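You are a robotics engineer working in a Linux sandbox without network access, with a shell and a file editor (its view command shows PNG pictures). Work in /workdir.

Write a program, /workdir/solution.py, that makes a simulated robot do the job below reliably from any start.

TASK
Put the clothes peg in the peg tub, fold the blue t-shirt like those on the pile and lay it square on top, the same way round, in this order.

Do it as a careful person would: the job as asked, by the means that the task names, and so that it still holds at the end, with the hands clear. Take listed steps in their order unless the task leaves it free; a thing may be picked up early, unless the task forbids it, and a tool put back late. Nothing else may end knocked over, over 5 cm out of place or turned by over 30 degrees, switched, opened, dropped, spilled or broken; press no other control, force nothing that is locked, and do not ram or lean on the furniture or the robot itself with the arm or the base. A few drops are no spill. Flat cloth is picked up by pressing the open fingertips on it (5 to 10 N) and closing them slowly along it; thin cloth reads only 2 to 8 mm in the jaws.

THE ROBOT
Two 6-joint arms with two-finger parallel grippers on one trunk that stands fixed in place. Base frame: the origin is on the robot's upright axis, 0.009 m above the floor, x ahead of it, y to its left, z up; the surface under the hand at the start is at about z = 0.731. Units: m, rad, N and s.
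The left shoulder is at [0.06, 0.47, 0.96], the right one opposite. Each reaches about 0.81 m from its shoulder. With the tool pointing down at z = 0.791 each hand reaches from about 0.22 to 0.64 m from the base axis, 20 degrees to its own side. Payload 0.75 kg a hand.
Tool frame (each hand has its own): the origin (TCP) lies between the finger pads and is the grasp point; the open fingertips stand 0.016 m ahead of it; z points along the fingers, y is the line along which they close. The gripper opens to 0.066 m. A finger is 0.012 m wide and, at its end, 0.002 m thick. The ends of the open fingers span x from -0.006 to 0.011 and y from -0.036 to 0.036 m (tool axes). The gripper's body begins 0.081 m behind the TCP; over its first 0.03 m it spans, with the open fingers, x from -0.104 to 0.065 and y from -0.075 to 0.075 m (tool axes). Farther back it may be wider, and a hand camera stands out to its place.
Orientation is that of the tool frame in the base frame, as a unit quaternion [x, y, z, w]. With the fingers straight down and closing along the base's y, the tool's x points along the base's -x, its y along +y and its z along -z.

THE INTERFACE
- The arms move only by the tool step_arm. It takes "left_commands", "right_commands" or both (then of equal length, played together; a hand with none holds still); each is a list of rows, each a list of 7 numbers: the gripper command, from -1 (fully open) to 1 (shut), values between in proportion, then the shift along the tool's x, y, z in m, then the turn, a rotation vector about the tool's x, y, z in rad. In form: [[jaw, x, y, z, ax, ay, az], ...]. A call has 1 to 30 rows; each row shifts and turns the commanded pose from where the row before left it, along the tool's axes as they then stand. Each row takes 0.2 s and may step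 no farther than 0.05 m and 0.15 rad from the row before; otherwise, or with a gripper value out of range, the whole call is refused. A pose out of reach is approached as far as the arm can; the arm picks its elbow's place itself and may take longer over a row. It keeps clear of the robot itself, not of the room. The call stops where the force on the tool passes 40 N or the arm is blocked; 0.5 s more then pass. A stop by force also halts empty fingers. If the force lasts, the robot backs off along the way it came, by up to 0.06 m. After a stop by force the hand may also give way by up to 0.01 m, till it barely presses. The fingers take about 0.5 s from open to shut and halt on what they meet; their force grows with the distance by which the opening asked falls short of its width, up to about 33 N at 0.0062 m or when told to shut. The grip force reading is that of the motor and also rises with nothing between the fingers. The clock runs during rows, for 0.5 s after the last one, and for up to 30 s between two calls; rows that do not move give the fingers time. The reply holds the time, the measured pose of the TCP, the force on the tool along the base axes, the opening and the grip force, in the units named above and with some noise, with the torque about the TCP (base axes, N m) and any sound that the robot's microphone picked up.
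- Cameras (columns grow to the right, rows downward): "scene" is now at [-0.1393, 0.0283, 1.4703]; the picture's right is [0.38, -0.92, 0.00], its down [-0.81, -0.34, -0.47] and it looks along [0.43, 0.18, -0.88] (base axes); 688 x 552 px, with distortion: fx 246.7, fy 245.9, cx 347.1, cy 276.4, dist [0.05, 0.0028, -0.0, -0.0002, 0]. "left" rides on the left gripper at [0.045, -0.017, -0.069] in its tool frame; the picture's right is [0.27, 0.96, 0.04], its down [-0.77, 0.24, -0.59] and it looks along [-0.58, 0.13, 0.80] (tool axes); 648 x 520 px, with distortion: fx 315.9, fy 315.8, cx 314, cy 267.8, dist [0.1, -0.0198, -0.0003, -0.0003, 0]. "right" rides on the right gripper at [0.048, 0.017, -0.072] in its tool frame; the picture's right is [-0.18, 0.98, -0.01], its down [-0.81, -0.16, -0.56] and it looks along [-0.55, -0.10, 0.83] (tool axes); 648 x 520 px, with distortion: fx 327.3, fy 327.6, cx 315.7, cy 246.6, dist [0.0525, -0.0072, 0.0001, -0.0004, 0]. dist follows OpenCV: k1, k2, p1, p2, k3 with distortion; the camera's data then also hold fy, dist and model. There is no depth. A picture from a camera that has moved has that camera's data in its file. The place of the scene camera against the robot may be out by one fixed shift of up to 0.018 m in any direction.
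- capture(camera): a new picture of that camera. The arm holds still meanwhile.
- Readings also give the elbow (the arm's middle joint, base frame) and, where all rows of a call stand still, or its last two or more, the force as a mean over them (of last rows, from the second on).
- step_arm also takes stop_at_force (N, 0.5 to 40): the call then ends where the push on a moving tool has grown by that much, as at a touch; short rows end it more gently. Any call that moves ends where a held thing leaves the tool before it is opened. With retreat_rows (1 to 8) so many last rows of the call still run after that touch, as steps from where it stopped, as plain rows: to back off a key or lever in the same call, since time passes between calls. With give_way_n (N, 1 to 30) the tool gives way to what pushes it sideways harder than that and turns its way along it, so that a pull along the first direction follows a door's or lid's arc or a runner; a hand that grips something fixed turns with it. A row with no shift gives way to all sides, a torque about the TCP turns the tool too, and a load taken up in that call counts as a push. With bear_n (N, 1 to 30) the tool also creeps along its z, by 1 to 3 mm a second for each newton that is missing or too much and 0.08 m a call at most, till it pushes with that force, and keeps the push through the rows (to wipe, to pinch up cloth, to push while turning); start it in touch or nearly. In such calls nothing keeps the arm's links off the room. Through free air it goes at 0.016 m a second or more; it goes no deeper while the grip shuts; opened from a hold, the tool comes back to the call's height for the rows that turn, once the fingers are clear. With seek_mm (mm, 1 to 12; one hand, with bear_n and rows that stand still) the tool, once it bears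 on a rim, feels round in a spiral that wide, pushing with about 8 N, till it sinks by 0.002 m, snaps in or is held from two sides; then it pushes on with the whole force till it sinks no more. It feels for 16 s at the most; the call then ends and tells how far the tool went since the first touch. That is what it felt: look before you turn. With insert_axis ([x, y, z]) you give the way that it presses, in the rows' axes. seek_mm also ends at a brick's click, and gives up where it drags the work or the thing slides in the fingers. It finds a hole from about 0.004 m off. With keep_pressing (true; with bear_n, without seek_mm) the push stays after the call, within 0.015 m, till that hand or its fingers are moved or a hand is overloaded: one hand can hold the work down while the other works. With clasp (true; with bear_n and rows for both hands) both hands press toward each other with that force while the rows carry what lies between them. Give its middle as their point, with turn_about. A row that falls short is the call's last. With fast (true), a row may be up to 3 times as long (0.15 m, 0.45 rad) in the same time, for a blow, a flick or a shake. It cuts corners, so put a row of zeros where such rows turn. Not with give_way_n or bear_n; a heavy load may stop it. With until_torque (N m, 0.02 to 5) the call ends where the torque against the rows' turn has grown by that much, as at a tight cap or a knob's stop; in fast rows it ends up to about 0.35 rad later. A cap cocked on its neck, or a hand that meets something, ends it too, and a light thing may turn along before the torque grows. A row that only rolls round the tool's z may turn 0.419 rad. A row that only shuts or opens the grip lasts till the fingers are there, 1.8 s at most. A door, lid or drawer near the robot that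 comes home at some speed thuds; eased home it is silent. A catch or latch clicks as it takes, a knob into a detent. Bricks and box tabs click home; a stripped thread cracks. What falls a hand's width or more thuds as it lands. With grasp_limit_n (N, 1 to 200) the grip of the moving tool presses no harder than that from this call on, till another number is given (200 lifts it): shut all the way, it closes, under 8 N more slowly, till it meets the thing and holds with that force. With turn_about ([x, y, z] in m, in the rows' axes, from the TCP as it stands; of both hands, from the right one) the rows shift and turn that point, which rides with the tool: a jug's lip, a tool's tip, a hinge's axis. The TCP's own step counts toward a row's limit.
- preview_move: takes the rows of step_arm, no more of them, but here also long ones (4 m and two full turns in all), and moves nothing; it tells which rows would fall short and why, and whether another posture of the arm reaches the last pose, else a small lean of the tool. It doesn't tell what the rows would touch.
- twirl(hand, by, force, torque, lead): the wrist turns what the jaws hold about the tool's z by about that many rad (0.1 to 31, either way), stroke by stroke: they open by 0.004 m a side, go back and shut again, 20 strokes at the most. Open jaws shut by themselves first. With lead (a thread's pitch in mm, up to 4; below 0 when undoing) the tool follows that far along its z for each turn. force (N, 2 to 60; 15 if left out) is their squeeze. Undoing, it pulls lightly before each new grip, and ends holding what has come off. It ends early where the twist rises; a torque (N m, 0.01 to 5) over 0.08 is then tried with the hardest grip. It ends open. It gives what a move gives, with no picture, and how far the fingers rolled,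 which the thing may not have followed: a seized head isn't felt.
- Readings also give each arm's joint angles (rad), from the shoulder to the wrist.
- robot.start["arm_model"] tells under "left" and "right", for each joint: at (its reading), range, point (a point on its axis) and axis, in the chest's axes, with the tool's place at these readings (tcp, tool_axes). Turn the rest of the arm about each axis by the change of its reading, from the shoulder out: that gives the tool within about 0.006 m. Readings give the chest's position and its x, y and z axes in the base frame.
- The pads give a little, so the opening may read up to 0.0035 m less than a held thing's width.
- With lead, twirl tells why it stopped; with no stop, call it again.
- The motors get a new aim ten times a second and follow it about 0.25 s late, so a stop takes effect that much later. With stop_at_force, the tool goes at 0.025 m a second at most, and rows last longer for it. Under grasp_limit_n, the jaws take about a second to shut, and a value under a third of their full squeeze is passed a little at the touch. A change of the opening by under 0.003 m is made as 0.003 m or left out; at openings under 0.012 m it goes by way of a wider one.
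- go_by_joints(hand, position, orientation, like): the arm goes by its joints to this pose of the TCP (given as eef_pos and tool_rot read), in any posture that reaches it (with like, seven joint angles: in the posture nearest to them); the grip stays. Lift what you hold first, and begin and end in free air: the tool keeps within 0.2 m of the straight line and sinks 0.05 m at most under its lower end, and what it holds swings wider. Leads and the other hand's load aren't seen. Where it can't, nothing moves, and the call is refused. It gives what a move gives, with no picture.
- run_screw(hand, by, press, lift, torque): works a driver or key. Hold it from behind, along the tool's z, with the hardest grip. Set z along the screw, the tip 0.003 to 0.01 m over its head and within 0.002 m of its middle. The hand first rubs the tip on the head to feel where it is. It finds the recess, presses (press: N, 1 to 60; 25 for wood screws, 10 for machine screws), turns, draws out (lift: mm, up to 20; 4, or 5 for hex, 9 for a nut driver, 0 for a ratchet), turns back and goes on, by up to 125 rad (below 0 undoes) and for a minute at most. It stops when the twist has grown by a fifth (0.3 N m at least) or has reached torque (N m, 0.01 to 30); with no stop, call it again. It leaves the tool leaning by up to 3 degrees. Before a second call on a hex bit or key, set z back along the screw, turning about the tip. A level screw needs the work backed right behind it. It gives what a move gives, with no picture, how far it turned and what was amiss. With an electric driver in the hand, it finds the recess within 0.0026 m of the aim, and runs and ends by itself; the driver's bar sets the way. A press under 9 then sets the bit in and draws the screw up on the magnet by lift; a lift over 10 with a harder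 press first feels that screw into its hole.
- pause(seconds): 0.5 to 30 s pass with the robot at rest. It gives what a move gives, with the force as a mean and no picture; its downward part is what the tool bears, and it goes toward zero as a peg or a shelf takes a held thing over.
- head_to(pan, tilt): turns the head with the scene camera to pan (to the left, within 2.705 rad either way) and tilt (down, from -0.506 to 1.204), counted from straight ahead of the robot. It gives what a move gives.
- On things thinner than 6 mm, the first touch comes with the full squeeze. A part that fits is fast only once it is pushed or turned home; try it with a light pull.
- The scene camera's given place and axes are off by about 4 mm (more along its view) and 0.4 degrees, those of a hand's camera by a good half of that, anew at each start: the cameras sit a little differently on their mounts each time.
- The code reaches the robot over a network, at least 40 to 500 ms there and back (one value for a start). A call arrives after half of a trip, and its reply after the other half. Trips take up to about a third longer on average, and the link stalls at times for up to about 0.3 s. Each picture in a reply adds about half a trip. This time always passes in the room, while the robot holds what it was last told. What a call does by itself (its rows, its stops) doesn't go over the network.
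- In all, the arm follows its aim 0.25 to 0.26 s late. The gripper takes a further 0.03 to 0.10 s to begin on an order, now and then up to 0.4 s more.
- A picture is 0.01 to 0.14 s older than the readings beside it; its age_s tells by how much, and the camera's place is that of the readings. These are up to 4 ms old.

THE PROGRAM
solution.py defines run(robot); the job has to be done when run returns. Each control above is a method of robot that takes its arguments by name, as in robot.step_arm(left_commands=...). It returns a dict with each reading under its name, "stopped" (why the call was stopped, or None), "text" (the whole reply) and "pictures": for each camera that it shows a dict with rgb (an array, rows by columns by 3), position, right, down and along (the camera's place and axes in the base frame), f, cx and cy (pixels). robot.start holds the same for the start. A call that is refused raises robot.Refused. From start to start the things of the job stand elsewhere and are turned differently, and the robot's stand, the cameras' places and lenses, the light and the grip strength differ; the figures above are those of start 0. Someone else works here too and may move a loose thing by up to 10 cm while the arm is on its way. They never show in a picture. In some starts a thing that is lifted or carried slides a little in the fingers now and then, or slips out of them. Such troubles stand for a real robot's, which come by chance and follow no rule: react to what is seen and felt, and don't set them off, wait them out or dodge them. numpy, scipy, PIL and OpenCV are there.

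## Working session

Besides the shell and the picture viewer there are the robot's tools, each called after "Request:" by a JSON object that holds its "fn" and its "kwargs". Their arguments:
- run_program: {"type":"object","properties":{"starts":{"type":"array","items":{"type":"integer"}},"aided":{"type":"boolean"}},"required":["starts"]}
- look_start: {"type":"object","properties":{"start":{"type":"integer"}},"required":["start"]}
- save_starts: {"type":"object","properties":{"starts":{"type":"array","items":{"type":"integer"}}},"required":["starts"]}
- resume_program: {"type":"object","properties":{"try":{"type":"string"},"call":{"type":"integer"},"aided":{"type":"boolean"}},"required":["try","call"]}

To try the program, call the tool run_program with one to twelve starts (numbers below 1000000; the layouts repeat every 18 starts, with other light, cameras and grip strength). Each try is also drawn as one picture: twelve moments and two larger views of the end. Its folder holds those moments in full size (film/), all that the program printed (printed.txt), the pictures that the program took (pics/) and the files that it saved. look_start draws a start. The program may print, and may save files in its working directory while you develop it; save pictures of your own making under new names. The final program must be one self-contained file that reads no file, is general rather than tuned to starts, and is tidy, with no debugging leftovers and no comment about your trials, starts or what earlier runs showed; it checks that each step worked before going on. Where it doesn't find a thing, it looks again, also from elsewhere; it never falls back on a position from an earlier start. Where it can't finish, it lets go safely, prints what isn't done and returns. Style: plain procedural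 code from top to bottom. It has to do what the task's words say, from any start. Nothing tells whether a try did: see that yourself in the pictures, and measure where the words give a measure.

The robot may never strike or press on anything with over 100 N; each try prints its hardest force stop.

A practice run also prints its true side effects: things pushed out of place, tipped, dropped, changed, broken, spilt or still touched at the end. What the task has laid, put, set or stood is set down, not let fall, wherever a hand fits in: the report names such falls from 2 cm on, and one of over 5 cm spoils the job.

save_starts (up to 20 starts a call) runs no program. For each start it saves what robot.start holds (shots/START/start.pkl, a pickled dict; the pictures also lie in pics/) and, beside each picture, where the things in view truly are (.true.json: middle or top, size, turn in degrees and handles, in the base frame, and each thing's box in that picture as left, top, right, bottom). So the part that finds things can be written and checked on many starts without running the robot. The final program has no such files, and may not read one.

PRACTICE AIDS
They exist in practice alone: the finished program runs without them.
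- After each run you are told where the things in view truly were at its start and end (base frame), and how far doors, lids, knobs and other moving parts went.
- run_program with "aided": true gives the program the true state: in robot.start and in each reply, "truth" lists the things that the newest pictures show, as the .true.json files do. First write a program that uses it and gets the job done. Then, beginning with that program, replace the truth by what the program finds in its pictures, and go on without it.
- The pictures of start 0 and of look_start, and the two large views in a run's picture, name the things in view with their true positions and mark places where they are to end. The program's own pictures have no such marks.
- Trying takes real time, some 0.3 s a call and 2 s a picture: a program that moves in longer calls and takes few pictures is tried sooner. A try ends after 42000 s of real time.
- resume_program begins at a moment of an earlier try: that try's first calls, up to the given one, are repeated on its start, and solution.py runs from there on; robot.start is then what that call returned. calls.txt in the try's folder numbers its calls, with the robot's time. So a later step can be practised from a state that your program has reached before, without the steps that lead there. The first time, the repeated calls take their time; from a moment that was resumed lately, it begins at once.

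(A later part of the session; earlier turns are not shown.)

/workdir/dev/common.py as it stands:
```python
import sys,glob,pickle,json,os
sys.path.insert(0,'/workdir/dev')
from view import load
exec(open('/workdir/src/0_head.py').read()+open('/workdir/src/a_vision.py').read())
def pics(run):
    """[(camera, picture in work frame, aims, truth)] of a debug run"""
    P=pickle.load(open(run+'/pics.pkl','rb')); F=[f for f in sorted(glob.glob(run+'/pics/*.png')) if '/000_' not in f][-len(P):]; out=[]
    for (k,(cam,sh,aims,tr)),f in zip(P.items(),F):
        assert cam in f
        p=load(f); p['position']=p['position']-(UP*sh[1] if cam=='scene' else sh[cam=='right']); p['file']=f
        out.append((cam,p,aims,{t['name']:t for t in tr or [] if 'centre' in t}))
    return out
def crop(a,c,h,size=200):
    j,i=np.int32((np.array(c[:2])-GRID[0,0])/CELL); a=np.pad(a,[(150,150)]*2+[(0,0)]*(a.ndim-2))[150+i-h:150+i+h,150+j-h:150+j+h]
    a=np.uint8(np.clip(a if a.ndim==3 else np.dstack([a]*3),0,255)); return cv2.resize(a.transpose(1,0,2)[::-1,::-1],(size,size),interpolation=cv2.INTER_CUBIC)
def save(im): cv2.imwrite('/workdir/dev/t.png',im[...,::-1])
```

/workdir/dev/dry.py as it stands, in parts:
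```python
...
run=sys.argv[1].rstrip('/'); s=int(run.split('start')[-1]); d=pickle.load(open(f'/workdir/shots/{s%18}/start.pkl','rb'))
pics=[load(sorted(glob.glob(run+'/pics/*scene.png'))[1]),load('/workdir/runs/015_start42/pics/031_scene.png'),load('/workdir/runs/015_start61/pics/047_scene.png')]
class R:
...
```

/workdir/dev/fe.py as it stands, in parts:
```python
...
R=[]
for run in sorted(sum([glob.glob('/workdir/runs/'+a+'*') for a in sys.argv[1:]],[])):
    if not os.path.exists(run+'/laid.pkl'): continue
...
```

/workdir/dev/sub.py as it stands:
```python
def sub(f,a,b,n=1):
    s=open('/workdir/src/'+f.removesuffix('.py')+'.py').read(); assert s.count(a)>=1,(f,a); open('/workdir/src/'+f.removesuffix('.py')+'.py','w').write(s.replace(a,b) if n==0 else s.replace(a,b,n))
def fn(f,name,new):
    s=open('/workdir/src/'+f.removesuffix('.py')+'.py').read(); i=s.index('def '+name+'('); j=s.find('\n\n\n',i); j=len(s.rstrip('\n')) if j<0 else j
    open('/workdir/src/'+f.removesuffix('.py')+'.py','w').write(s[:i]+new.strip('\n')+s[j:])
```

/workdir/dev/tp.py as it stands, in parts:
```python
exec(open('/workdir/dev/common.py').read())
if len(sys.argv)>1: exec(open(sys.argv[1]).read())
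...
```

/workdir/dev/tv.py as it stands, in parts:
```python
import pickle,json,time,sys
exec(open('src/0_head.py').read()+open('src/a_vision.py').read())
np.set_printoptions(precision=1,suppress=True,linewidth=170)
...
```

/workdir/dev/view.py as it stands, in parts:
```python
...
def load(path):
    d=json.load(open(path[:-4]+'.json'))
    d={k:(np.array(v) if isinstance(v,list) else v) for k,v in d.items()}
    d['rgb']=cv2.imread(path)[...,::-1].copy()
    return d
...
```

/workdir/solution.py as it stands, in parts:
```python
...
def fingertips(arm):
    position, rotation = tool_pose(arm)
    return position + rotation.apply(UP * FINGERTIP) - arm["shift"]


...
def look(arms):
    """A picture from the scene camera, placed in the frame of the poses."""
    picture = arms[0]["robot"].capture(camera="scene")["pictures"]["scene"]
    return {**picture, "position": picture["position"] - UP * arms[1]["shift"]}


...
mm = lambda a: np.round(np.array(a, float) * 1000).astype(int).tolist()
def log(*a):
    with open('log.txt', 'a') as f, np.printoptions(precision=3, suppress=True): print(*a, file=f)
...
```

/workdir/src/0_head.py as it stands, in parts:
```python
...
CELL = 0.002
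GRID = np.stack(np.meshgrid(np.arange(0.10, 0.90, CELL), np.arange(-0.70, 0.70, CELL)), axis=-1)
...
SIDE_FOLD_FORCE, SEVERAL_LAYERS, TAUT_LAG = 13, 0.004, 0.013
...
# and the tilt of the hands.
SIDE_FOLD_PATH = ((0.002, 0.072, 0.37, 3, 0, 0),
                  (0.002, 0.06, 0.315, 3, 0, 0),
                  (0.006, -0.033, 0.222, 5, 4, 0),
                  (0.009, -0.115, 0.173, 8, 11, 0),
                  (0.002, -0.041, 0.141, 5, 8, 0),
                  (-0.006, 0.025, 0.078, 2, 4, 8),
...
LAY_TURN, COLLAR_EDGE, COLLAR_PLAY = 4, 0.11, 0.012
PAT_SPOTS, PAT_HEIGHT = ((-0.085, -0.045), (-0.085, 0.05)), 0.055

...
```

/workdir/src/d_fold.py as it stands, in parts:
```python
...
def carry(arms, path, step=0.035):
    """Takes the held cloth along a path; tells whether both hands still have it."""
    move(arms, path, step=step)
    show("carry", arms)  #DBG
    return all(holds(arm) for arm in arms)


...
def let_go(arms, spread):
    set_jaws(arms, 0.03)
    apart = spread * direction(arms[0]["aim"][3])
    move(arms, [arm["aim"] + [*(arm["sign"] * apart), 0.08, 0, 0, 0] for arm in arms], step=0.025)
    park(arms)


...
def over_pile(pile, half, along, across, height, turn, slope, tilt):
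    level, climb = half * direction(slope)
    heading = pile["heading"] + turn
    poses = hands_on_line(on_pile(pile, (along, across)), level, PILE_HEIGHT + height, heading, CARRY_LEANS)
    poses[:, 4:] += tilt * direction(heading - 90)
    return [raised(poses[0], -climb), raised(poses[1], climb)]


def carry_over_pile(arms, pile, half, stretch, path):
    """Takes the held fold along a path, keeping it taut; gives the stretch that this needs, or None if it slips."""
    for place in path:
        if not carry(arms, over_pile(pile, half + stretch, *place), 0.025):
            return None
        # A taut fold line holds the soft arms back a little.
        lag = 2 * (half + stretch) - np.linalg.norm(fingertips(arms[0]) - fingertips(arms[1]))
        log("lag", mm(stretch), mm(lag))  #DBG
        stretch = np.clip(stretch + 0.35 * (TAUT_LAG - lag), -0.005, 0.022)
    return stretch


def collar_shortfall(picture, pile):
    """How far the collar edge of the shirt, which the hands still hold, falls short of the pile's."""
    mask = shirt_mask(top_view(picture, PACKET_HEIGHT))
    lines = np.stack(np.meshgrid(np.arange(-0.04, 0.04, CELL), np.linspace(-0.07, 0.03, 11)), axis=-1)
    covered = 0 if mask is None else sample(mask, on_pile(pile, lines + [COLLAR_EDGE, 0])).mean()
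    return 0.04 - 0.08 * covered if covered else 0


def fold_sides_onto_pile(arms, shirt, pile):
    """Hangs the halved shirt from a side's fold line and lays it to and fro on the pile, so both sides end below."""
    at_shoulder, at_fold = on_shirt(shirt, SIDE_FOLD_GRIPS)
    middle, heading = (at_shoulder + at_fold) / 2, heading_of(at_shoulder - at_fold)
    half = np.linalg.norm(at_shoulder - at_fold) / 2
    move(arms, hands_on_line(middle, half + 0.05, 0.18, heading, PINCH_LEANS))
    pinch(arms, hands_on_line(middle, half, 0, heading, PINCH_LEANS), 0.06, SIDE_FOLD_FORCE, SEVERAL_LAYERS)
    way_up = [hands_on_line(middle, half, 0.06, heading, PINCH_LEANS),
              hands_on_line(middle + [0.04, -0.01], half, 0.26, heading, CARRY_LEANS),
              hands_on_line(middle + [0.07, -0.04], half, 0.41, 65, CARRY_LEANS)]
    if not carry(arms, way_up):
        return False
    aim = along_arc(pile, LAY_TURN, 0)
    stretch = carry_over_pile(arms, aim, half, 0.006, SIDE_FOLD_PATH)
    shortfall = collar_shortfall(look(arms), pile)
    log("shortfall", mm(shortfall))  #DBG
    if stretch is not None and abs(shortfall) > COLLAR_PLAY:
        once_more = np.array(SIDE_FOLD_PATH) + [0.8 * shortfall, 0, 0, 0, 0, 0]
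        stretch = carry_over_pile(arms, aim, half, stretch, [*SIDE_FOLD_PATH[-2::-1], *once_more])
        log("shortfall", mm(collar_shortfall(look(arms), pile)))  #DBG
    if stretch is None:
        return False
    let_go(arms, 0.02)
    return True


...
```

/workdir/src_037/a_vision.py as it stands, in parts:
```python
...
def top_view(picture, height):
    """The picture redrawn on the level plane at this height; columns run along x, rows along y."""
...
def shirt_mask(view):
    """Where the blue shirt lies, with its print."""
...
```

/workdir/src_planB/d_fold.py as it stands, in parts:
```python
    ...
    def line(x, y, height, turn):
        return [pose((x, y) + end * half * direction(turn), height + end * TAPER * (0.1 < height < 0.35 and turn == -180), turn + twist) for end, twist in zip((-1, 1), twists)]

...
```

View /workdir/dev/t.png

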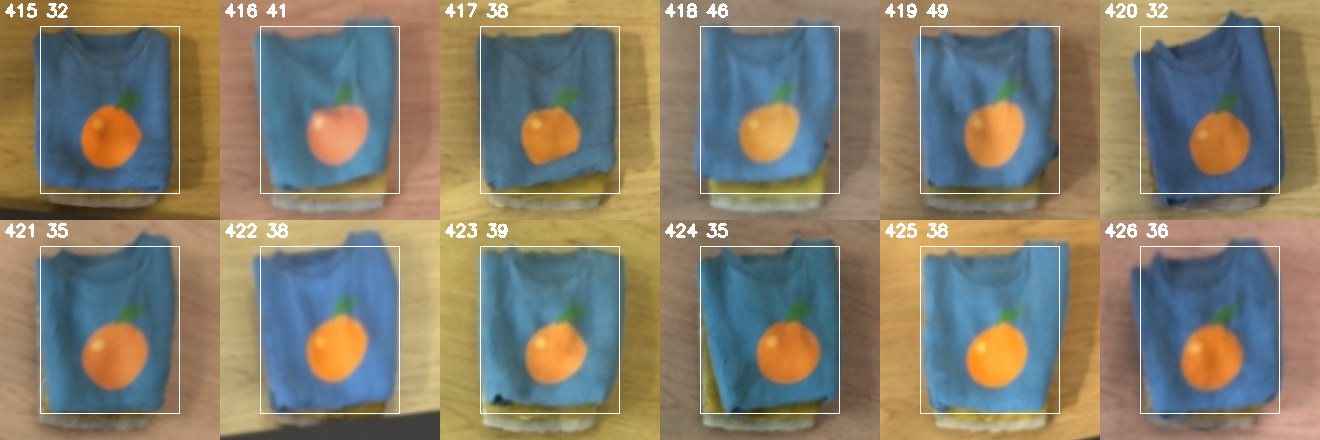

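```bash
cd /workdir; python3 - <<'E'
exec(open('/workdir/dev/sub.py').read())
s=open('src/0_head.py').read(); i=s.index('SIDE_FOLD_PATH = '); j=s.index('PAT_SPOTS')
open('src/0_head.py','w').write(s[:i]+'''SIDE_FOLD_PATH = ((0.001, 0.072, 0.37, 5, 0, 0),
                  (0.001, 0.06, 0.315, 5, 0, 0),
                  (0.005, -0.033, 0.222, 7, 4, 0),
                  (0.008, -0.115, 0.173, 10, 11, 0),
                  (0.001, -0.041, 0.141, 7, 8, 0),
                  (-0.007, 0.025, 0.078, 4, 4, 8),
                  (-0.007, 0.064, 0.026, 3, 0, 24))
COLLAR_EDGE, COLLAR_PLAY = 0.109, 0.012
'''+s[j:])
fn('d_fold','carry_over_pile','''
def carry_over_pile(arms, pile, line, path):
    """Takes the held fold line along a path, keeping it taut; tells whether both hands still have it."""
    for place in path:
        half = line["half"] + line["stretch"]
        if not carry(arms, over_pile(pile, half, *place), 0.025):
            return False
        # A taut fold line holds the soft arms back a little.
        lag = 2 * half - np.linalg.norm(fingertips(arms[0]) - fingertips(arms[1]))
        log("lag", mm(line["stretch"]), mm(lag))  #DBG
        line["stretch"] = np.clip(line["stretch"] + 0.35 * (TAUT_LAG - lag), -0.005, 0.022)
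    return True
''')
s=open('src/d_fold.py').read(); i=s.index('    if not carry(arms, way_up):\n        return False\n    aim = along_arc'); j=s.index('    let_go(arms, 0.02)')
open('src/d_fold.py','w').write(s[:i]+'''    line = {"half": half, "stretch": 0.006}
    if not (carry(arms, way_up) and carry_over_pile(arms, pile, line, SIDE_FOLD_PATH)):
        return False
    shortfall = collar_shortfall(look(arms), pile)
    log("shortfall", mm(shortfall))  #DBG
    if abs(shortfall) > COLLAR_PLAY:
        back_up, down_again = SIDE_FOLD_PATH[-2::-1], np.add(SIDE_FOLD_PATH, [0.8 * shortfall, 0, 0, 0, 0, 0])
        if not carry_over_pile(arms, pile, line, [*back_up, *down_again]):
            return False
'''+s[j:])
E
python3 dev/b.py final; sed -n '/^def carry_over_pile/,/^def make_fold/p' solution.py; grep -n "log(\|show(\|DBG\|truth\|mark(\|verdict" solution.py; cat dev/view.py | head -20; tail -3 runs/038_start415/calls.txt | cut -c1-200; ls runs/038_start415/film
```

```text
unused [] long [] lines 967
def carry_over_pile(arms, pile, line, path):
    """Takes the held fold line along a path, keeping it taut; tells whether both hands still have it."""
    for place in path:
        half = line["half"] + line["stretch"]
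        if not carry(arms, over_pile(pile, half, *place), 0.025):
            return False
        # A taut fold line holds the soft arms back a little.
        lag = 2 * half - np.linalg.norm(fingertips(arms[0]) - fingertips(arms[1]))
        line["stretch"] = np.clip(line["stretch"] + 0.35 * (TAUT_LAG - lag), -0.005, 0.022)
    return True


def collar_shortfall(picture, pile):
    """How far the collar edge of the shirt, which the hands still hold, falls short of the pile's."""
    mask = shirt_mask(top_view(picture, PACKET_HEIGHT))
    lines = np.stack(np.meshgrid(np.arange(-0.04, 0.04, CELL), np.linspace(-0.07, 0.03, 11)), axis=-1)
    covered = 0 if mask is None else sample(mask, on_pile(pile, lines + [COLLAR_EDGE, 0])).mean()
    return 0.04 - 0.08 * covered if covered else 0


def fold_sides_onto_pile(arms, shirt, pile):
    """Hangs the halved shirt from a side's fold line and lays it to and fro on the pile, so both sides end below."""
    at_shoulder, at_fold = on_shirt(shirt, SIDE_FOLD_GRIPS)
    middle, heading = (at_shoulder + at_fold) / 2, heading_of(at_shoulder - at_fold)
    half = np.linalg.norm(at_shoulder - at_fold) / 2
    move(arms, hands_on_line(middle, half + 0.05, 0.18, heading, PINCH_LEANS))
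    pinch(arms, hands_on_line(middle, half, 0, heading, PINCH_LEANS), 0.06, SIDE_FOLD_FORCE, SEVERAL_LAYERS)
    way_up = [hands_on_line(middle, half, 0.06, heading, PINCH_LEANS),
              hands_on_line(middle + [0.04, -0.01], half, 0.26, heading, CARRY_LEANS),
              hands_on_line(middle + [0.07, -0.04], half, 0.41, 65, CARRY_LEANS)]
    line = {"half": half, "stretch": 0.006}
    if not (carry(arms, way_up) and carry_over_pile(arms, pile, line, SIDE_FOLD_PATH)):
        return False
    shortfall = collar_shortfall(look(arms), pile)
    if abs(shortfall) > COLLAR_PLAY:
        back_up, down_again = SIDE_FOLD_PATH[-2::-1], np.add(SIDE_FOLD_PATH, [0.8 * shortfall, 0, 0, 0, 0, 0])
        if not carry_over_pile(arms, pile, line, [*back_up, *down_again]):
            return False
    let_go(arms, 0.02)
    return True


def make_fold(arms, outline, heading, fold, target):
273:    contrast = np.log(view / table_colour(view))
"""usage: view.py RUNDIR [names...]  -> dev/t.png ; scene pics are drawn top-down (x up, y left), hand pics as they are"""
import sys, json, glob, os, numpy as np, cv2
sys.path.insert(0,'/workdir/dev')
from ov import ortho, project
def load(path):
    d=json.load(open(path[:-4]+'.json'))
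    d={k:(np.array(v) if isinstance(v,list) else v) for k,v in d.items()}
    d['rgb']=cv2.imread(path)[...,::-1].copy()
    return d
def tile(path,W,raw=False,z=float(os.environ.get("Z",0.738)),box=(0.15,0.75,-0.52,0.43)):
    p=load(path); H=int(W*(box[1]-box[0])/(box[3]-box[2]))
    if 'scene' in path and not raw:
        res=(box[3]-box[2])/W
        im=ortho(p,z,box[0],box[1],box[2],box[3],res)
        im=cv2.resize(im,(W,H))
        for x in np.arange(0.2,0.8,0.1):
            for y in np.arange(-0.6,0.61,0.1):
                cv2.circle(im,(int(round((box[3]-y)/res)),int(round((box[1]-x)/res))),2 if abs(y)<1e-6 else 1,(255,255,255) if abs(x-0.4)>1e-6 else (255,0,0),-1)
    elif 'scene' in path:
        uv=project(p,np.array([[0.42,-0.03,0.82]]))[0]
228 353.8 s capture
229 356.7 s head_to
230 356.9 s capture
00_0s.png
01_29s.png
02_58s.png
03_83s.png
04_115s.png
05_157s.png
06_216s.png
07_269s.png
08_285s.png
09_325s.png
10_354s.png
11_357s.png
```

```bash
cd /workdir && cp solution.py final_039.py && rm -rf src_039 && cp -r src src_039
```

```text
(no output)
```

Request:
{"fn": "run_program", "kwargs": {"starts": [427,428,429,430,431,432,433,434,435,436,437,438]}}

```text
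start 427: the program ran to its end; ended at 292 s after 195 calls; force stops 0; side effects: none; picture: runs/039_start427/film.png
truly, at the start (base frame, m): clothes peg middle [0.55, -0.178, 0.745], turned 5.0 degrees; peg tub top [0.456, 0.372, 0.741], turned -84.0 degrees; blue t-shirt middle [0.416, 0.059, 0.74], its own corners (two of the hem, then the upper outer ends) [[0.646, -0.106, 0.739], [0.584, 0.095, 0.75], [0.311, 0.314, 0.738], [0.298, -0.189, 0.74]], the middle of its top edge [0.214, 0.065, 0.739], 100% lying open; peg tub middle [0.456, 0.372, 0.758], turned -84.0 degrees; oil bottle middle [0.356, 0.449, 0.787], turned -129.0 degrees; vinegar bottle middle [0.455, 0.49, 0.787], turned -81.0 degrees; folded yellow t-shirt middle [0.339, -0.333, 0.768], turned -94.0 degrees; shaker cap middle [0.241, 0.462, 0.746], turned -35.0 degrees; folded white t-shirt middle [0.338, -0.333, 0.747], turned -97.0 degrees; shaker cap middle [0.239, 0.55, 0.746], turned -109.0 degrees
truly, at the end (base frame, m): clothes peg middle [0.452, 0.376, 0.75], turned -171.0 degrees; peg tub top [0.457, 0.372, 0.741], turned -84.0 degrees; blue t-shirt middle [0.343, -0.339, 0.792], its own corners (two of the hem, then the upper outer ends) [[0.434, -0.336, 0.78], [0.412, -0.369, 0.784], [0.408, -0.325, 0.78], [0.369, -0.397, 0.791]], the middle of its top edge [0.461, -0.349, 0.78], 29% lying open; oil bottle middle [0.356, 0.449, 0.787], turned -129.0 degrees; vinegar bottle middle [0.455, 0.49, 0.787], turned -81.0 degrees; cruet stand middle [0.372, 0.607, 0.803], turned -91.0 degrees; shaker cap middle [0.239, 0.55, 0.746], turned -109.0 degrees; pepper shaker middle [0.241, 0.619, 0.762], turned -74.0 degrees; shaker cap middle [0.241, 0.462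, 0.746], turned -35.0 degrees; folded yellow t-shirt middle [0.351, -0.34, 0.768], turned -103.0 degrees; salt shaker middle [0.275, 0.669, 0.762], turned -71.0 degrees; red cap middle [0.516, 0.581, 0.747], turned -50.0 degrees; peg tub middle [0.457, 0.372, 0.758], turned -84.0 degrees; folded white t-shirt middle [0.348, -0.344, 0.747], turned -103.0 degrees; green cap middle [0.462, 0.701, 0.747], turned -144.0 degrees; cruet leaflet middle [0.732, 0.698, 0.873], turned -91.0 degrees

start 428: the program ran to its end; ended at 444 s after 236 calls; force stops 0; side effects: none; picture: runs/039_start428/film.png
truly, at the start (base frame, m): clothes peg middle [0.481, -0.272, 0.752], turned -9.0 degrees; peg tub top [0.555, 0.27, 0.747], turned -105.0 degrees; blue t-shirt middle [0.423, -0.048, 0.747], its own corners (two of the hem, then the upper outer ends) [[0.635, -0.234, 0.745], [0.67, 0.098, 0.745], [0.299, 0.167, 0.745], [0.28, -0.279, 0.746]], the middle of its top edge [0.228, -0.018, 0.745], 98% lying open; oil bottle middle [0.366, 0.331, 0.798], turned -41.0 degrees; shaker cap middle [0.289, 0.361, 0.753], turned -102.0 degrees; peg tub middle [0.555, 0.27, 0.763], turned -105.0 degrees; vinegar bottle middle [0.528, 0.374, 0.798], turned -111.0 degrees; folded yellow t-shirt middle [0.315, -0.41, 0.775], turned -106.0 degrees; folded white t-shirt middle [0.313, -0.411, 0.753], turned -108.0 degrees; shaker cap middle [0.314, 0.466, 0.753], turned -110.0 degrees; red cap middle [0.576, 0.422, 0.754], turned -44.0 degrees
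truly, at the end (base frame, m): clothes peg middle [0.559, 0.279, 0.756], turned 171.0 degrees; peg tub top [0.555, 0.271, 0.747], turned -105.0 degrees; blue t-shirt middle [0.331, -0.42, 0.8], its own corners (two of the hem, then the upper outer ends) [[0.404, -0.443, 0.796], [0.406, -0.472, 0.791], [0.378, -0.405, 0.786], [0.348, -0.474, 0.802]], the middle of its top edge [0.433, -0.476, 0.789], 28% lying open; pepper shaker middle [0.299, 0.522, 0.771], turned -139.0 degrees; folded yellow t-shirt middle [0.338, -0.42, 0.775], turned -112.0 degrees; salt shaker middle [0.328, 0.596, 0.771], turned -103.0 degrees; shaker cap middle [0.314, 0.466, 0.753], turned -110.0 degrees; cruet stand middle [0.435, 0.504, 0.816], turned -96.0 degrees; folded white t-shirt middle [0.336, -0.419, 0.753], turned -113.0 degrees; oil bottle middle [0.366, 0.331, 0.798], turned -41.0 degrees; shaker cap middle [0.289, 0.361, 0.753], turned -102.0 degrees; vinegar bottle middle [0.528, 0.374, 0.798], turned -111.0 degrees; red cap middle [0.576, 0.422, 0.754], turned -44.0 degrees; green cap middle [0.598, 0.514, 0.754], turned -111.0 degrees; peg tub middle [0.555, 0.271, 0.763], turned -105.0 degrees; napkin middle [0.489, 0.815, 0.746], its own corners [[0.336, 1.012, 0.747], [0.296, 0.671, 0.746], [0.634, 0.625, 0.748], [0.674, 0.966, 0.746]], 100% lying open

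start 429: the program ran to its end; ended at 374 s after 233 calls; force stops 0; side effects: none; picture: runs/039_start429/film.png
truly, at the start (base frame, m): clothes peg middle [0.478, -0.207, 0.741], turned -40.0 degrees; peg tub top [0.655, 0.264, 0.737], turned -119.0 degrees; blue t-shirt middle [0.417, 0.033, 0.737], its own corners (two of the hem, then the upper outer ends) [[0.633, -0.156, 0.735], [0.662, 0.176, 0.736], [0.323, 0.289, 0.735], [0.266, -0.108, 0.759]], the middle of its top edge [0.216, 0.044, 0.735], 100% lying open; folded yellow t-shirt middle [0.344, -0.365, 0.765], turned -91.0 degrees; folded white t-shirt middle [0.345, -0.361, 0.743], turned -94.0 degrees; oil bottle middle [0.345, 0.395, 0.789], turned -69.0 degrees
truly, at the end (base frame, m): clothes peg middle [0.654, 0.266, 0.745], turned 149.0 degrees; peg tub top [0.655, 0.264, 0.737], turned -119.0 degrees; blue t-shirt middle [0.342, -0.365, 0.788], its own corners (two of the hem, then the upper outer ends) [[0.43, -0.341, 0.776], [0.427, -0.397, 0.776], [0.403, -0.343, 0.779], [0.359, -0.386, 0.789]], the middle of its top edge [0.459, -0.359, 0.777], 30% lying open; oil bottle middle [0.345, 0.395, 0.789], turned -69.0 degrees; pepper shaker middle [0.301, 0.588, 0.762], turned -95.0 degrees; vinegar bottle middle [0.493, 0.453, 0.789], turned -141.0 degrees; shaker cap middle [0.294, 0.525, 0.743], turned -95.0 degrees; cruet stand middle [0.414, 0.579, 0.808], turned -95.0 degrees; folded yellow t-shirt middle [0.36, -0.376, 0.765], turned -101.0 degrees; shaker cap middle [0.245, 0.452, 0.743], turned -61.0 degrees; salt shaker middle [0.269, 0.645, 0.762], turned -88.0 degrees; folded white t-shirt middle [0.35, -0.364, 0.743], turned -93.0 degrees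; red cap middle [0.55, 0.553, 0.745], turned -136.0 degrees; green cap middle [0.541, 0.664, 0.745], turned -111.0 degrees

start 430: the program ran to its end; ended at 394 s after 273 calls; force stops 0; side effects: none; picture: runs/039_start430/film.png
truly, at the start (base frame, m): clothes peg middle [0.557, -0.142, 0.741], turned 7.0 degrees; peg tub top [0.534, 0.378, 0.737], turned -54.0 degrees; blue t-shirt middle [0.433, 0.049, 0.735], its own corners (two of the hem, then the upper outer ends) [[0.668, -0.113, 0.735], [0.541, 0.128, 0.751], [0.319, 0.301, 0.735], [0.321, -0.203, 0.736]], the middle of its top edge [0.233, 0.049, 0.735], 100% lying open; oil bottle middle [0.33, 0.399, 0.785], turned -108.0 degrees; peg tub middle [0.534, 0.378, 0.754], turned -54.0 degrees; vinegar bottle middle [0.465, 0.475, 0.785], turned -64.0 degrees; shaker cap middle [0.258, 0.444, 0.742], turned -117.0 degrees; folded yellow t-shirt middle [0.451, -0.335, 0.764], turned -85.0 degrees; red cap middle [0.532, 0.517, 0.743], turned -55.0 degrees; folded white t-shirt middle [0.451, -0.329, 0.743], turned -88.0 degrees; cruet stand middle [0.379, 0.61, 0.803], turned -75.0 degrees; shaker cap middle [0.227, 0.545, 0.742], turned -36.0 degrees
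truly, at the end (base frame, m): clothes peg middle [0.531, 0.382, 0.746], turned -145.0 degrees; peg tub top [0.537, 0.378, 0.737], turned -54.0 degrees; blue t-shirt middle [0.438, -0.342, 0.786], its own corners (two of the hem, then the upper outer ends) [[0.532, -0.324, 0.776], [0.514, -0.38, 0.777], [0.483, -0.318, 0.775], [0.475, -0.396, 0.784]], the middle of its top edge [0.558, -0.332, 0.776], 30% lying open; vinegar bottle middle [0.465, 0.475, 0.785], turned -64.0 degrees; oil bottle middle [0.33, 0.399, 0.785], turned -108.0 degrees; cruet stand middle [0.379, 0.61, 0.803], turned -75.0 degrees; shaker cap middle [0.258, 0.444, 0.742], turned -117.0 degrees; shaker cap middle [0.227, 0.545, 0.742], turned -36.0 degrees; pepper shaker middle [0.227, 0.615, 0.759], turned -119.0 degrees; folded yellow t-shirt middle [0.456, -0.337, 0.764], turned -91.0 degrees; red cap middle [0.532, 0.517, 0.743], turned -55.0 degrees; salt shaker middle [0.242, 0.681, 0.759], turned -44.0 degrees; folded white t-shirt middle [0.453, -0.338, 0.743], turned -92.0 degrees; peg tub middle [0.537, 0.378, 0.754], turned -54.0 degrees; green cap middle [0.537, 0.672, 0.743], turned -84.0 degrees

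start 431: the program ran to its end; ended at 403 s after 235 calls; force stops 0; side effects: none; picture: runs/039_start431/film.png
truly, at the start (base frame, m): clothes peg middle [0.574, -0.193, 0.755], turned 0.0 degrees; peg tub top [0.531, 0.345, 0.751], turned -101.0 degrees; blue t-shirt middle [0.429, 0.012, 0.75], its own corners (two of the hem, then the upper outer ends) [[0.668, -0.145, 0.748], [0.533, 0.052, 0.758], [0.312, 0.266, 0.749], [0.323, -0.239, 0.749]], the middle of its top edge [0.23, 0.011, 0.748], 98% lying open; vinegar bottle middle [0.422, 0.408, 0.799], turned -111.0 degrees; oil bottle middle [0.334, 0.398, 0.799], turned -66.0 degrees; peg tub middle [0.531, 0.345, 0.767], turned -101.0 degrees; shaker cap middle [0.244, 0.393, 0.756], turned -78.0 degrees; red cap middle [0.541, 0.479, 0.757], turned -115.0 degrees; shaker cap middle [0.228, 0.489, 0.756], turned -98.0 degrees; cruet stand middle [0.383, 0.575, 0.817], turned -99.0 degrees; green cap middle [0.499, 0.601, 0.757], turned -127.0 degrees; pepper shaker middle [0.234, 0.597, 0.773], turned -39.0 degrees; folded yellow t-shirt middle [0.441, -0.367, 0.778], turned -84.0 degrees; salt shaker middle [0.289, 0.646, 0.773], turned -130.0 degrees; folded white t-shirt middle [0.441, -0.362, 0.757], turned -87.0 degrees
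truly, at the end (base frame, m): clothes peg middle [0.536, 0.35, 0.759], turned 175.0 degrees; peg tub top [0.534, 0.345, 0.751], turned -101.0 degrees; blue t-shirt middle [0.452, -0.372, 0.801], its own corners (two of the hem, then the upper outer ends) [[0.535, -0.339, 0.793], [0.528, -0.384, 0.793], [0.537, -0.344, 0.792], [0.467, -0.415, 0.805]], the middle of its top edge [0.568, -0.359, 0.786], 30% lying open; vinegar bottle middle [0.422, 0.408, 0.799], turned -111.0 degrees; oil bottle middle [0.334, 0.398, 0.799], turned -66.0 degrees; cruet stand middle [0.383, 0.575, 0.817], turned -99.0 degrees; salt shaker middle [0.289, 0.646, 0.773], turned -130.0 degrees; pepper shaker middle [0.234, 0.597, 0.773], turned -39.0 degrees; folded yellow t-shirt middle [0.451, -0.368, 0.778], turned -92.0 degrees; shaker cap middle [0.228, 0.489, 0.756], turned -98.0 degrees; green cap middle [0.499, 0.601, 0.757], turned -127.0 degrees; folded white t-shirt middle [0.451, -0.371, 0.757], turned -92.0 degrees; red cap middle [0.541, 0.479, 0.757], turned -115.0 degrees; shaker cap middle [0.244, 0.393, 0.756], turned -78.0 degrees; peg tub middle [0.534, 0.345, 0.767], turned -101.0 degrees; cruet leaflet middle [0.728, 0.663, 0.875], turned -89.0 degrees

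start 432: the program ran to its end; ended at 278 s after 174 calls; force stops 0; side effects: none; picture: runs/039_start432/film.png
truly, at the start (base frame, m): clothes peg middle [0.473, -0.148, 0.739], turned -20.0 degrees; peg tub top [0.525, 0.372, 0.735], turned -113.0 degrees; blue t-shirt middle [0.422, 0.097, 0.734], its own corners (two of the hem, then the upper outer ends) [[0.66, -0.057, 0.733], [0.641, 0.274, 0.733], [0.289, 0.337, 0.733], [0.39, -0.059, 0.757]], the middle of its top edge [0.221, 0.079, 0.733], 100% lying open; vinegar bottle middle [0.403, 0.491, 0.787], turned -99.0 degrees; peg tub middle [0.525, 0.372, 0.752], turned -113.0 degrees; folded yellow t-shirt middle [0.413, -0.313, 0.762], turned -79.0 degrees; oil bottle middle [0.29, 0.473, 0.787], turned -74.0 degrees; folded white t-shirt middle [0.412, -0.306, 0.741], turned -82.0 degrees; red cap middle [0.48, 0.6, 0.742], turned -106.0 degrees; shaker cap middle [0.227, 0.518, 0.741], turned -61.0 degrees; cruet stand middle [0.342, 0.656, 0.806], turned -89.0 degrees
truly, at the end (base frame, m): clothes peg middle [0.523, 0.374, 0.744], turned 159.0 degrees; peg tub top [0.525, 0.372, 0.735], turned -113.0 degrees; blue t-shirt middle [0.411, -0.294, 0.785], its own corners (two of the hem, then the upper outer ends) [[0.485, -0.266, 0.775], [0.496, -0.321, 0.774], [0.466, -0.274, 0.774], [0.42, -0.324, 0.779]], the middle of its top edge [0.522, -0.273, 0.774], 29% lying open; vinegar bottle middle [0.403, 0.491, 0.787], turned -99.0 degrees; oil bottle middle [0.29, 0.473, 0.787], turned -74.0 degrees; cruet stand middle [0.342, 0.656, 0.806], turned -89.0 degrees; shaker cap middle [0.227, 0.518, 0.741], turned -61.0 degrees; red cap middle [0.48, 0.6, 0.742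], turned -106.0 degrees; pepper shaker middle [0.191, 0.628, 0.759], turned -115.0 degrees; folded yellow t-shirt middle [0.415, -0.302, 0.762], turned -86.0 degrees; folded white t-shirt middle [0.414, -0.301, 0.741], turned -88.0 degrees; green cap middle [0.447, 0.732, 0.742], turned -76.0 degrees; peg tub middle [0.525, 0.372, 0.752], turned -113.0 degrees; salt shaker middle [0.189, 0.712, 0.759], turned -51.0 degrees; cruet leaflet middle [0.678, 0.754, 0.86], turned -85.0 degrees

start 433: the program ran to its end; ended at 286 s after 200 calls; force stops 0; side effects: none; picture: runs/039_start433/film.png
truly, at the start (base frame, m): clothes peg middle [0.644, -0.111, 0.742], turned 12.0 degrees; peg tub top [0.457, 0.377, 0.737], turned -50.0 degrees; blue t-shirt middle [0.414, 0.082, 0.736], its own corners (two of the hem, then the upper outer ends) [[0.658, -0.051, 0.735], [0.618, 0.278, 0.735], [0.378, 0.163, 0.748], [0.321, -0.174, 0.735]], the middle of its top edge [0.213, 0.07, 0.735], 95% lying open; oil bottle middle [0.283, 0.422, 0.786], turned -77.0 degrees; vinegar bottle middle [0.372, 0.475, 0.786], turned -89.0 degrees; peg tub middle [0.457, 0.377, 0.752], turned -50.0 degrees; folded yellow t-shirt middle [0.395, -0.312, 0.764], turned -77.0 degrees; folded white t-shirt middle [0.394, -0.304, 0.743], turned -79.0 degrees; red cap middle [0.425, 0.536, 0.744], turned -118.0 degrees; cruet stand middle [0.3, 0.626, 0.804], turned -84.0 degrees; green cap middle [0.441, 0.643, 0.744], turned -104.0 degrees
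truly, at the end (base frame, m): clothes peg middle [0.45, 0.373, 0.745], turned -142.0 degrees; peg tub top [0.457, 0.377, 0.737], turned -50.0 degrees; blue t-shirt middle [0.379, -0.294, 0.787], its own corners (two of the hem, then the upper outer ends) [[0.452, -0.241, 0.776], [0.461, -0.292, 0.776], [0.411, -0.259, 0.775], [0.395, -0.297, 0.78]], the middle of its top edge [0.499, -0.284, 0.776], 29% lying open; vinegar bottle middle [0.372, 0.475, 0.786], turned -89.0 degrees; oil bottle middle [0.283, 0.422, 0.786], turned -77.0 degrees; cruet stand middle [0.3, 0.626, 0.804], turned -84.0 degrees; green cap middle [0.441, 0.643, 0.744], turned -104.0 degrees; peg tub middle [0.457, 0.377, 0.752], turned -50.0 degrees; folded yellow t-shirt middle [0.396, -0.3, 0.764], turned -75.0 degrees; folded white t-shirt middle [0.395, -0.292, 0.743], turned -80.0 degrees; cruet leaflet middle [0.646, 0.759, 0.856], turned -84.0 degrees

start 434: the program ran to its end; ended at 382 s after 211 calls; force stops 0; side effects: none; picture: runs/039_start434/film.png
truly, at the start (base frame, m): clothes peg middle [0.546, -0.133, 0.743], turned 3.0 degrees; peg tub top [0.541, 0.366, 0.739], turned -102.0 degrees; blue t-shirt middle [0.438, 0.065, 0.737], its own corners (two of the hem, then the upper outer ends) [[0.673, -0.096, 0.737], [0.666, 0.236, 0.737], [0.318, 0.315, 0.738], [0.328, -0.189, 0.738]], the middle of its top edge [0.235, 0.061, 0.737], 100% lying open; oil bottle middle [0.385, 0.476, 0.79], turned -104.0 degrees; folded yellow t-shirt middle [0.37, -0.349, 0.766], turned -97.0 degrees; peg tub middle [0.541, 0.366, 0.754], turned -102.0 degrees; vinegar bottle middle [0.465, 0.481, 0.79], turned -73.0 degrees; folded white t-shirt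 middle [0.368, -0.352, 0.745], turned -100.0 degrees; shaker cap middle [0.246, 0.43, 0.745], turned -131.0 degrees; red cap middle [0.538, 0.557, 0.746], turned -97.0 degrees
truly, at the end (base frame, m): clothes peg middle [0.537, 0.363, 0.747], turned 170.0 degrees; peg tub top [0.541, 0.366, 0.739], turned -102.0 degrees; blue t-shirt middle [0.383, -0.356, 0.789], its own corners (two of the hem, then the upper outer ends) [[0.461, -0.355, 0.783], [0.445, -0.388, 0.78], [0.432, -0.345, 0.777], [0.41, -0.398, 0.787]], the middle of its top edge [0.496, -0.387, 0.764], 31% lying open; oil bottle middle [0.385, 0.476, 0.79], turned -104.0 degrees; vinegar bottle middle [0.465, 0.481, 0.79], turned -73.0 degrees; cruet stand middle [0.378, 0.609, 0.809], turned -89.0 degrees; pepper shaker middle [0.256, 0.617, 0.763], turned -100.0 degrees; folded yellow t-shirt middle [0.376, -0.352, 0.766], turned -100.0 degrees; shaker cap middle [0.225, 0.555, 0.745], turned -72.0 degrees; shaker cap middle [0.246, 0.43, 0.745], turned -131.0 degrees; folded white t-shirt middle [0.375, -0.356, 0.745], turned -102.0 degrees; red cap middle [0.538, 0.557, 0.746], turned -97.0 degrees; salt shaker middle [0.232, 0.678, 0.763], turned -50.0 degrees; green cap middle [0.527, 0.627, 0.746], turned -91.0 degrees; peg tub middle [0.541, 0.366, 0.754], turned -102.0 degrees

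start 435: the program ran to its end; ended at 332 s after 207 calls; force stops 0; side effects: none; picture: runs/039_start435/film.png
truly, at the start (base frame, m): clothes peg middle [0.485, -0.141, 0.743], turned -14.0 degrees; peg tub top [0.563, 0.371, 0.739], turned -56.0 degrees; blue t-shirt middle [0.428, 0.076, 0.739], its own corners (two of the hem, then the upper outer ends) [[0.664, -0.081, 0.737], [0.643, 0.25, 0.737], [0.29, 0.312, 0.737], [0.368, -0.065, 0.763]], the middle of its top edge [0.224, 0.053, 0.737], 94% lying open; oil bottle middle [0.339, 0.437, 0.786], turned -117.0 degrees; vinegar bottle middle [0.426, 0.437, 0.786], turned -137.0 degrees; peg tub middle [0.563, 0.371, 0.755], turned -56.0 degrees; shaker cap middle [0.233, 0.454, 0.744], turned -75.0 degrees; folded yellow t-shirt middle [0.405, -0.332, 0.766], turned -72.0 degrees; shaker cap middle [0.237, 0.525, 0.744], turned -95.0 degrees; folded white t-shirt middle [0.403, -0.323, 0.745], turned -75.0 degrees
truly, at the end (base frame, m): clothes peg middle [0.565, 0.377, 0.747], turned -147.0 degrees; peg tub top [0.563, 0.372, 0.739], turned -56.0 degrees; blue t-shirt middle [0.395, -0.333, 0.79], its own corners (two of the hem, then the upper outer ends) [[0.474, -0.287, 0.778], [0.476, -0.314, 0.781], [0.441, -0.284, 0.778], [0.422, -0.375, 0.797]], the middle of its top edge [0.502, -0.295, 0.778], 28% lying open; oil bottle middle [0.339, 0.437, 0.786], turned -117.0 degrees; vinegar bottle middle [0.426, 0.437, 0.786], turned -137.0 degrees; cruet stand middle [0.351, 0.622, 0.803], turned -66.0 degrees; shaker cap middle [0.237, 0.525, 0.744], turned -95.0 degrees; pepper shaker middle [0.238, 0.615, 0.761], turned -68.0 degrees; shaker cap middle [0.233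, 0.454, 0.744], turned -75.0 degrees; red cap middle [0.471, 0.603, 0.745], turned -105.0 degrees; folded yellow t-shirt middle [0.401, -0.329, 0.766], turned -73.0 degrees; folded white t-shirt middle [0.403, -0.324, 0.745], turned -74.0 degrees; green cap middle [0.458, 0.693, 0.745], turned -96.0 degrees; salt shaker middle [0.19, 0.654, 0.761], turned -112.0 degrees; peg tub middle [0.563, 0.372, 0.755], turned -56.0 degrees; cruet leaflet middle [0.698, 0.727, 0.872], turned -87.0 degrees

start 436: the program ran to its end; ended at 126 s after 81 calls; force stops 0; side effects: none; picture: runs/039_start436/film.png
truly, at the start (base frame, m): clothes peg middle [0.592, -0.2, 0.746], turned -7.0 degrees; peg tub top [0.566, 0.3, 0.742], turned -87.0 degrees; blue t-shirt middle [0.417, 0.041, 0.741], its own corners (two of the hem, then the upper outer ends) [[0.644, -0.13, 0.74], [0.652, 0.202, 0.741], [0.308, 0.265, 0.746], [0.295, -0.207, 0.741]], the middle of its top edge [0.215, 0.048, 0.74], 100% lying open; vinegar bottle middle [0.375, 0.447, 0.788], turned -32.0 degrees; peg tub middle [0.566, 0.3, 0.758], turned -87.0 degrees; oil bottle middle [0.304, 0.463, 0.788], turned -53.0 degrees; shaker cap middle [0.25, 0.414, 0.747], turned -47.0 degrees; folded yellow t-shirt middle [0.379, -0.334, 0.77], turned -100.0 degrees; folded white t-shirt middle [0.378, -0.336, 0.748], turned -103.0 degrees; shaker cap middle [0.231, 0.499, 0.747], turned -134.0 degrees
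truly, at the end (base frame, m): clothes peg middle [0.562, 0.292, 0.75], turned -176.0 degrees; peg tub top [0.566, 0.3, 0.742], turned -87.0 degrees; blue t-shirt middle [0.417, 0.042, 0.741], its own corners (two of the hem, then the upper outer ends) [[0.644, -0.13, 0.74], [0.652, 0.202, 0.742], [0.308, 0.264, 0.747], [0.294, -0.204, 0.741]], the middle of its top edge [0.218, 0.048, 0.74], 100% lying open; vinegar bottle middle [0.375, 0.447, 0.788], turned -32.0 degrees; oil bottle middle [0.304, 0.463, 0.788], turned -53.0 degrees; cruet stand middle [0.415, 0.597, 0.804], turned -127.0 degrees; pepper shaker middle [0.238, 0.577, 0.763], turned -132.0 degrees; shaker cap middle [0.231, 0.499, 0.747], turned -134.0 degrees; folded yellow t-shirt middle [0.379, -0.334, 0.77], turned -100.0 degrees; shaker cap middle [0.25, 0.414, 0.747], turned -47.0 degrees; green cap middle [0.523, 0.578, 0.748], turned -40.0 degrees; red cap middle [0.542, 0.523, 0.748], turned -49.0 degrees; folded white t-shirt middle [0.378, -0.336, 0.748], turned -103.0 degrees; salt shaker middle [0.231, 0.674, 0.763], turned -127.0 degrees; peg tub middle [0.566, 0.3, 0.758], turned -87.0 degrees; cruet leaflet middle [0.743, 0.674, 0.872], turned -91.0 degrees
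Not done: folding the t-shirt neatly onto the pile (the pile was not found).

start 437: the program ran to its end; ended at 419 s after 255 calls; force stops 0; side effects: none; picture: runs/039_start437/film.png
truly, at the start (base frame, m): clothes peg middle [0.441, -0.191, 0.742], turned -42.0 degrees; peg tub top [0.654, 0.258, 0.737], turned -93.0 degrees; blue t-shirt middle [0.434, 0.04, 0.737], its own corners (two of the hem, then the upper outer ends) [[0.646, -0.152, 0.735], [0.675, 0.18, 0.736], [0.337, 0.294, 0.736], [0.269, -0.148, 0.735]], the middle of its top edge [0.285, 0.085, 0.745], 95% lying open; vinegar bottle middle [0.472, 0.387, 0.786], turned -61.0 degrees; oil bottle middle [0.375, 0.422, 0.786], turned -102.0 degrees; shaker cap middle [0.262, 0.411, 0.743], turned -105.0 degrees; folded yellow t-shirt middle [0.377, -0.36, 0.765], turned -99.0 degrees; folded white t-shirt middle [0.375, -0.361, 0.744], turned -101.0 degrees; peg tub middle [0.654, 0.258, 0.752], turned -93.0 degrees; shaker cap middle [0.267, 0.51, 0.743], turned -81.0 degrees; red cap middle [0.557, 0.5, 0.744], turned -35.0 degrees
truly, at the end (base frame, m): clothes peg middle [0.657, 0.262, 0.746], turned 179.0 degrees; peg tub top [0.655, 0.258, 0.737], turned -93.0 degrees; blue t-shirt middle [0.389, -0.365, 0.786], its own corners (two of the hem, then the upper outer ends) [[0.5, -0.353, 0.777], [0.444, -0.387, 0.777], [0.412, -0.346, 0.776], [0.42, -0.402, 0.787]], the middle of its top edge [0.504, -0.395, 0.777], 30% lying open; oil bottle middle [0.375, 0.422, 0.786], turned -102.0 degrees; folded yellow t-shirt middle [0.408, -0.396, 0.765], turned -115.0 degrees; vinegar bottle middle [0.472, 0.387, 0.786], turned -61.0 degrees; cruet stand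 middle [0.424, 0.603, 0.804], turned -110.0 degrees; pepper shaker middle [0.298, 0.613, 0.76], turned -96.0 degrees; shaker cap middle [0.267, 0.51, 0.743], turned -81.0 degrees; shaker cap middle [0.262, 0.411, 0.743], turned -105.0 degrees; folded white t-shirt middle [0.394, -0.375, 0.744], turned -107.0 degrees; green cap middle [0.529, 0.596, 0.744], turned -64.0 degrees; red cap middle [0.557, 0.5, 0.744], turned -35.0 degrees; salt shaker middle [0.277, 0.674, 0.76], turned -108.0 degrees; peg tub middle [0.655, 0.258, 0.752], turned -93.0 degrees

start 438: the program ran to its end; ended at 399 s after 229 calls; force stops 0; side effects: none; picture: runs/039_start438/film.png
truly, at the start (base frame, m): clothes peg middle [0.554, -0.206, 0.743], turned 8.0 degrees; peg tub top [0.588, 0.268, 0.738], turned -111.0 degrees; blue t-shirt middle [0.446, 0.02, 0.736], its own corners (two of the hem, then the upper outer ends) [[0.664, -0.163, 0.736], [0.689, 0.169, 0.736], [0.351, 0.281, 0.737], [0.312, -0.222, 0.737]], the middle of its top edge [0.243, 0.036, 0.736], 100% lying open; oil bottle middle [0.404, 0.397, 0.788], turned -90.0 degrees; folded yellow t-shirt middle [0.366, -0.365, 0.765], turned -94.0 degrees; shaker cap middle [0.282, 0.401, 0.744], turned -75.0 degrees; vinegar bottle middle [0.507, 0.378, 0.788], turned -96.0 degrees; folded white t-shirt middle [0.364, -0.362, 0.744], turned -97.0 degrees; peg tub middle [0.588, 0.268, 0.754], turned -111.0 degrees
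truly, at the end (base frame, m): clothes peg middle [0.593, 0.274, 0.747], turned 167.0 degrees; peg tub top [0.59, 0.271, 0.738], turned -110.0 degrees; blue t-shirt middle [0.381, -0.378, 0.788], its own corners (two of the hem, then the upper outer ends) [[0.469, -0.367, 0.777], [0.464, -0.424, 0.778], [0.451, -0.363, 0.778], [0.387, -0.413, 0.788]], the middle of its top edge [0.492, -0.395, 0.774], 30% lying open; pepper shaker middle [0.326, 0.576, 0.761], turned -94.0 degrees; oil bottle middle [0.404, 0.397, 0.788], turned -90.0 degrees; shaker cap middle [0.3, 0.518, 0.744], turned -109.0 degrees; cruet stand middle [0.439, 0.568, 0.806], turned -94.0 degrees; folded yellow t-shirt middle [0.375, -0.376, 0.765], turned -101.0 degrees; salt shaker middle [0.319, 0.661, 0.761], turned -53.0 degrees; shaker cap middle [0.282, 0.401, 0.744], turned -75.0 degrees; folded white t-shirt middle [0.375, -0.379, 0.744], turned -103.0 degrees; vinegar bottle middle [0.507, 0.378, 0.788], turned -96.0 degrees; red cap middle [0.531, 0.445, 0.745], turned -39.0 degrees; green cap middle [0.597, 0.562, 0.745], turned -118.0 degrees; peg tub middle [0.59, 0.271, 0.754], turned -110.0 degrees
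```

```bash
cd /workdir; cat > dev/u.py <<'E'
"""u.py PREFIX : last scene picture of unaided runs, round the packet"""
exec(open('/workdir/dev/common.py').read())
S=int(os.environ.get('S',250)); ims=[]
for run in sorted(sum([glob.glob('/workdir/runs/'+a+'*') for a in sys.argv[1:]],[])):
    p=load(sorted(glob.glob(run+'/pics/*scene.png'))[-1]); v=top_view(p,.795); m=shirt_mask(v)
    c=GRID[m].mean(0) if m.sum()*CELL**2<.07 else (.38,-.33)
    im=crop(v,c,90,S); cv2.putText(im,run.split('start')[-1],(4,16),0,.55,(255,255,255),2); ims.append(im)
C=int(os.environ.get('C',6)); ims+=[0*ims[0]]*(-len(ims)%C); save(np.vstack([np.hstack(ims[i:i+C]) for i in range(0,len(ims),C)]))
E
python3 dev/u.py 039; ls runs/039_start437 runs/039_start437/film; ls runs/039_start437/pics/*scene.png | xargs -n1 basename | tr '\n' ' '; cat dev/tp.py; sed -n 215,255p runs/039_start437/calls.txt | tr '\n' ';'
```

```text
runs/039_start437:
calls.txt
film
film.png
pics
printed.txt
solution.py

runs/039_start437/film:
00_0s.png
01_32s.png
02_63s.png
03_84s.png
04_106s.png
05_145s.png
06_217s.png
07_271s.png
08_320s.png
09_342s.png
10_394s.png
11_419s.png
000_scene.png 003_scene.png 015_scene.png 027_scene.png 033_scene.png 034_scene.png 035_scene.png 052_scene.png 053_scene.png 065_scene.png 077_scene.png 078_scene.png 079_scene.png 108_scene.png 116_scene.png 133_scene.png 159_scene.png 160_scene.png 218_scene.png 232_scene.png 233_scene.png 243_scene.png 252_scene.png 277_scene.png 290_scene.png exec(open('/workdir/dev/common.py').read())
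if len(sys.argv)>1: exec(open(sys.argv[1]).read())
E=[]
for n,p,T in pickle.load(open('/tmp/scenes.pkl','rb')):
    if 'shot' in n: continue
    y=T['folded yellow t-shirt']; r=find_pile(p)
    if r is None: print(n,None); continue
    e=[*(1000*(r['middle']-y['centre'][:2])),r['heading']-y['yaw']-90,r['match']]; E.append(e)
    if e[3]<.85 or abs(e[2])>4: print(n,np.round(e,2))
print(len(E),np.mean(E,0).round(2),np.std(E,0).round(2))
215 351.6 s step_arm;216 354.0 s step_arm;217 355.7 s step_arm;218 359.6 s step_arm;219 359.8 s capture;220 364.3 s step_arm;221 365.6 s step_arm;222 366.5 s step_arm;223 367.4 s step_arm;224 368.3 s step_arm;225 369.1 s step_arm;226 370.0 s step_arm;227 370.9 s step_arm;228 371.8 s step_arm;229 372.7 s step_arm;230 373.6 s step_arm;231 374.5 s step_arm;232 375.4 s step_arm;233 376.3 s step_arm;234 377.2 s step_arm;235 378.1 s step_arm;236 379.0 s step_arm;237 379.9 s step_arm;238 381.0 s step_arm;239 383.7 s step_arm;240 388.9 s step_arm;241 390.5 s step_arm;242 394.2 s step_arm;243 394.4 s capture;244 399.3 s step_arm;245 400.6 s step_arm;246 401.5 s step_arm;247 402.4 s step_arm;248 403.2 s step_arm;249 404.1 s step_arm;250 405.0 s step_arm;251 407.9 s step_arm;252 413.1 s step_arm;253 414.8 s step_arm;254 418.7 s step_arm;255 418.9 s capture;
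```

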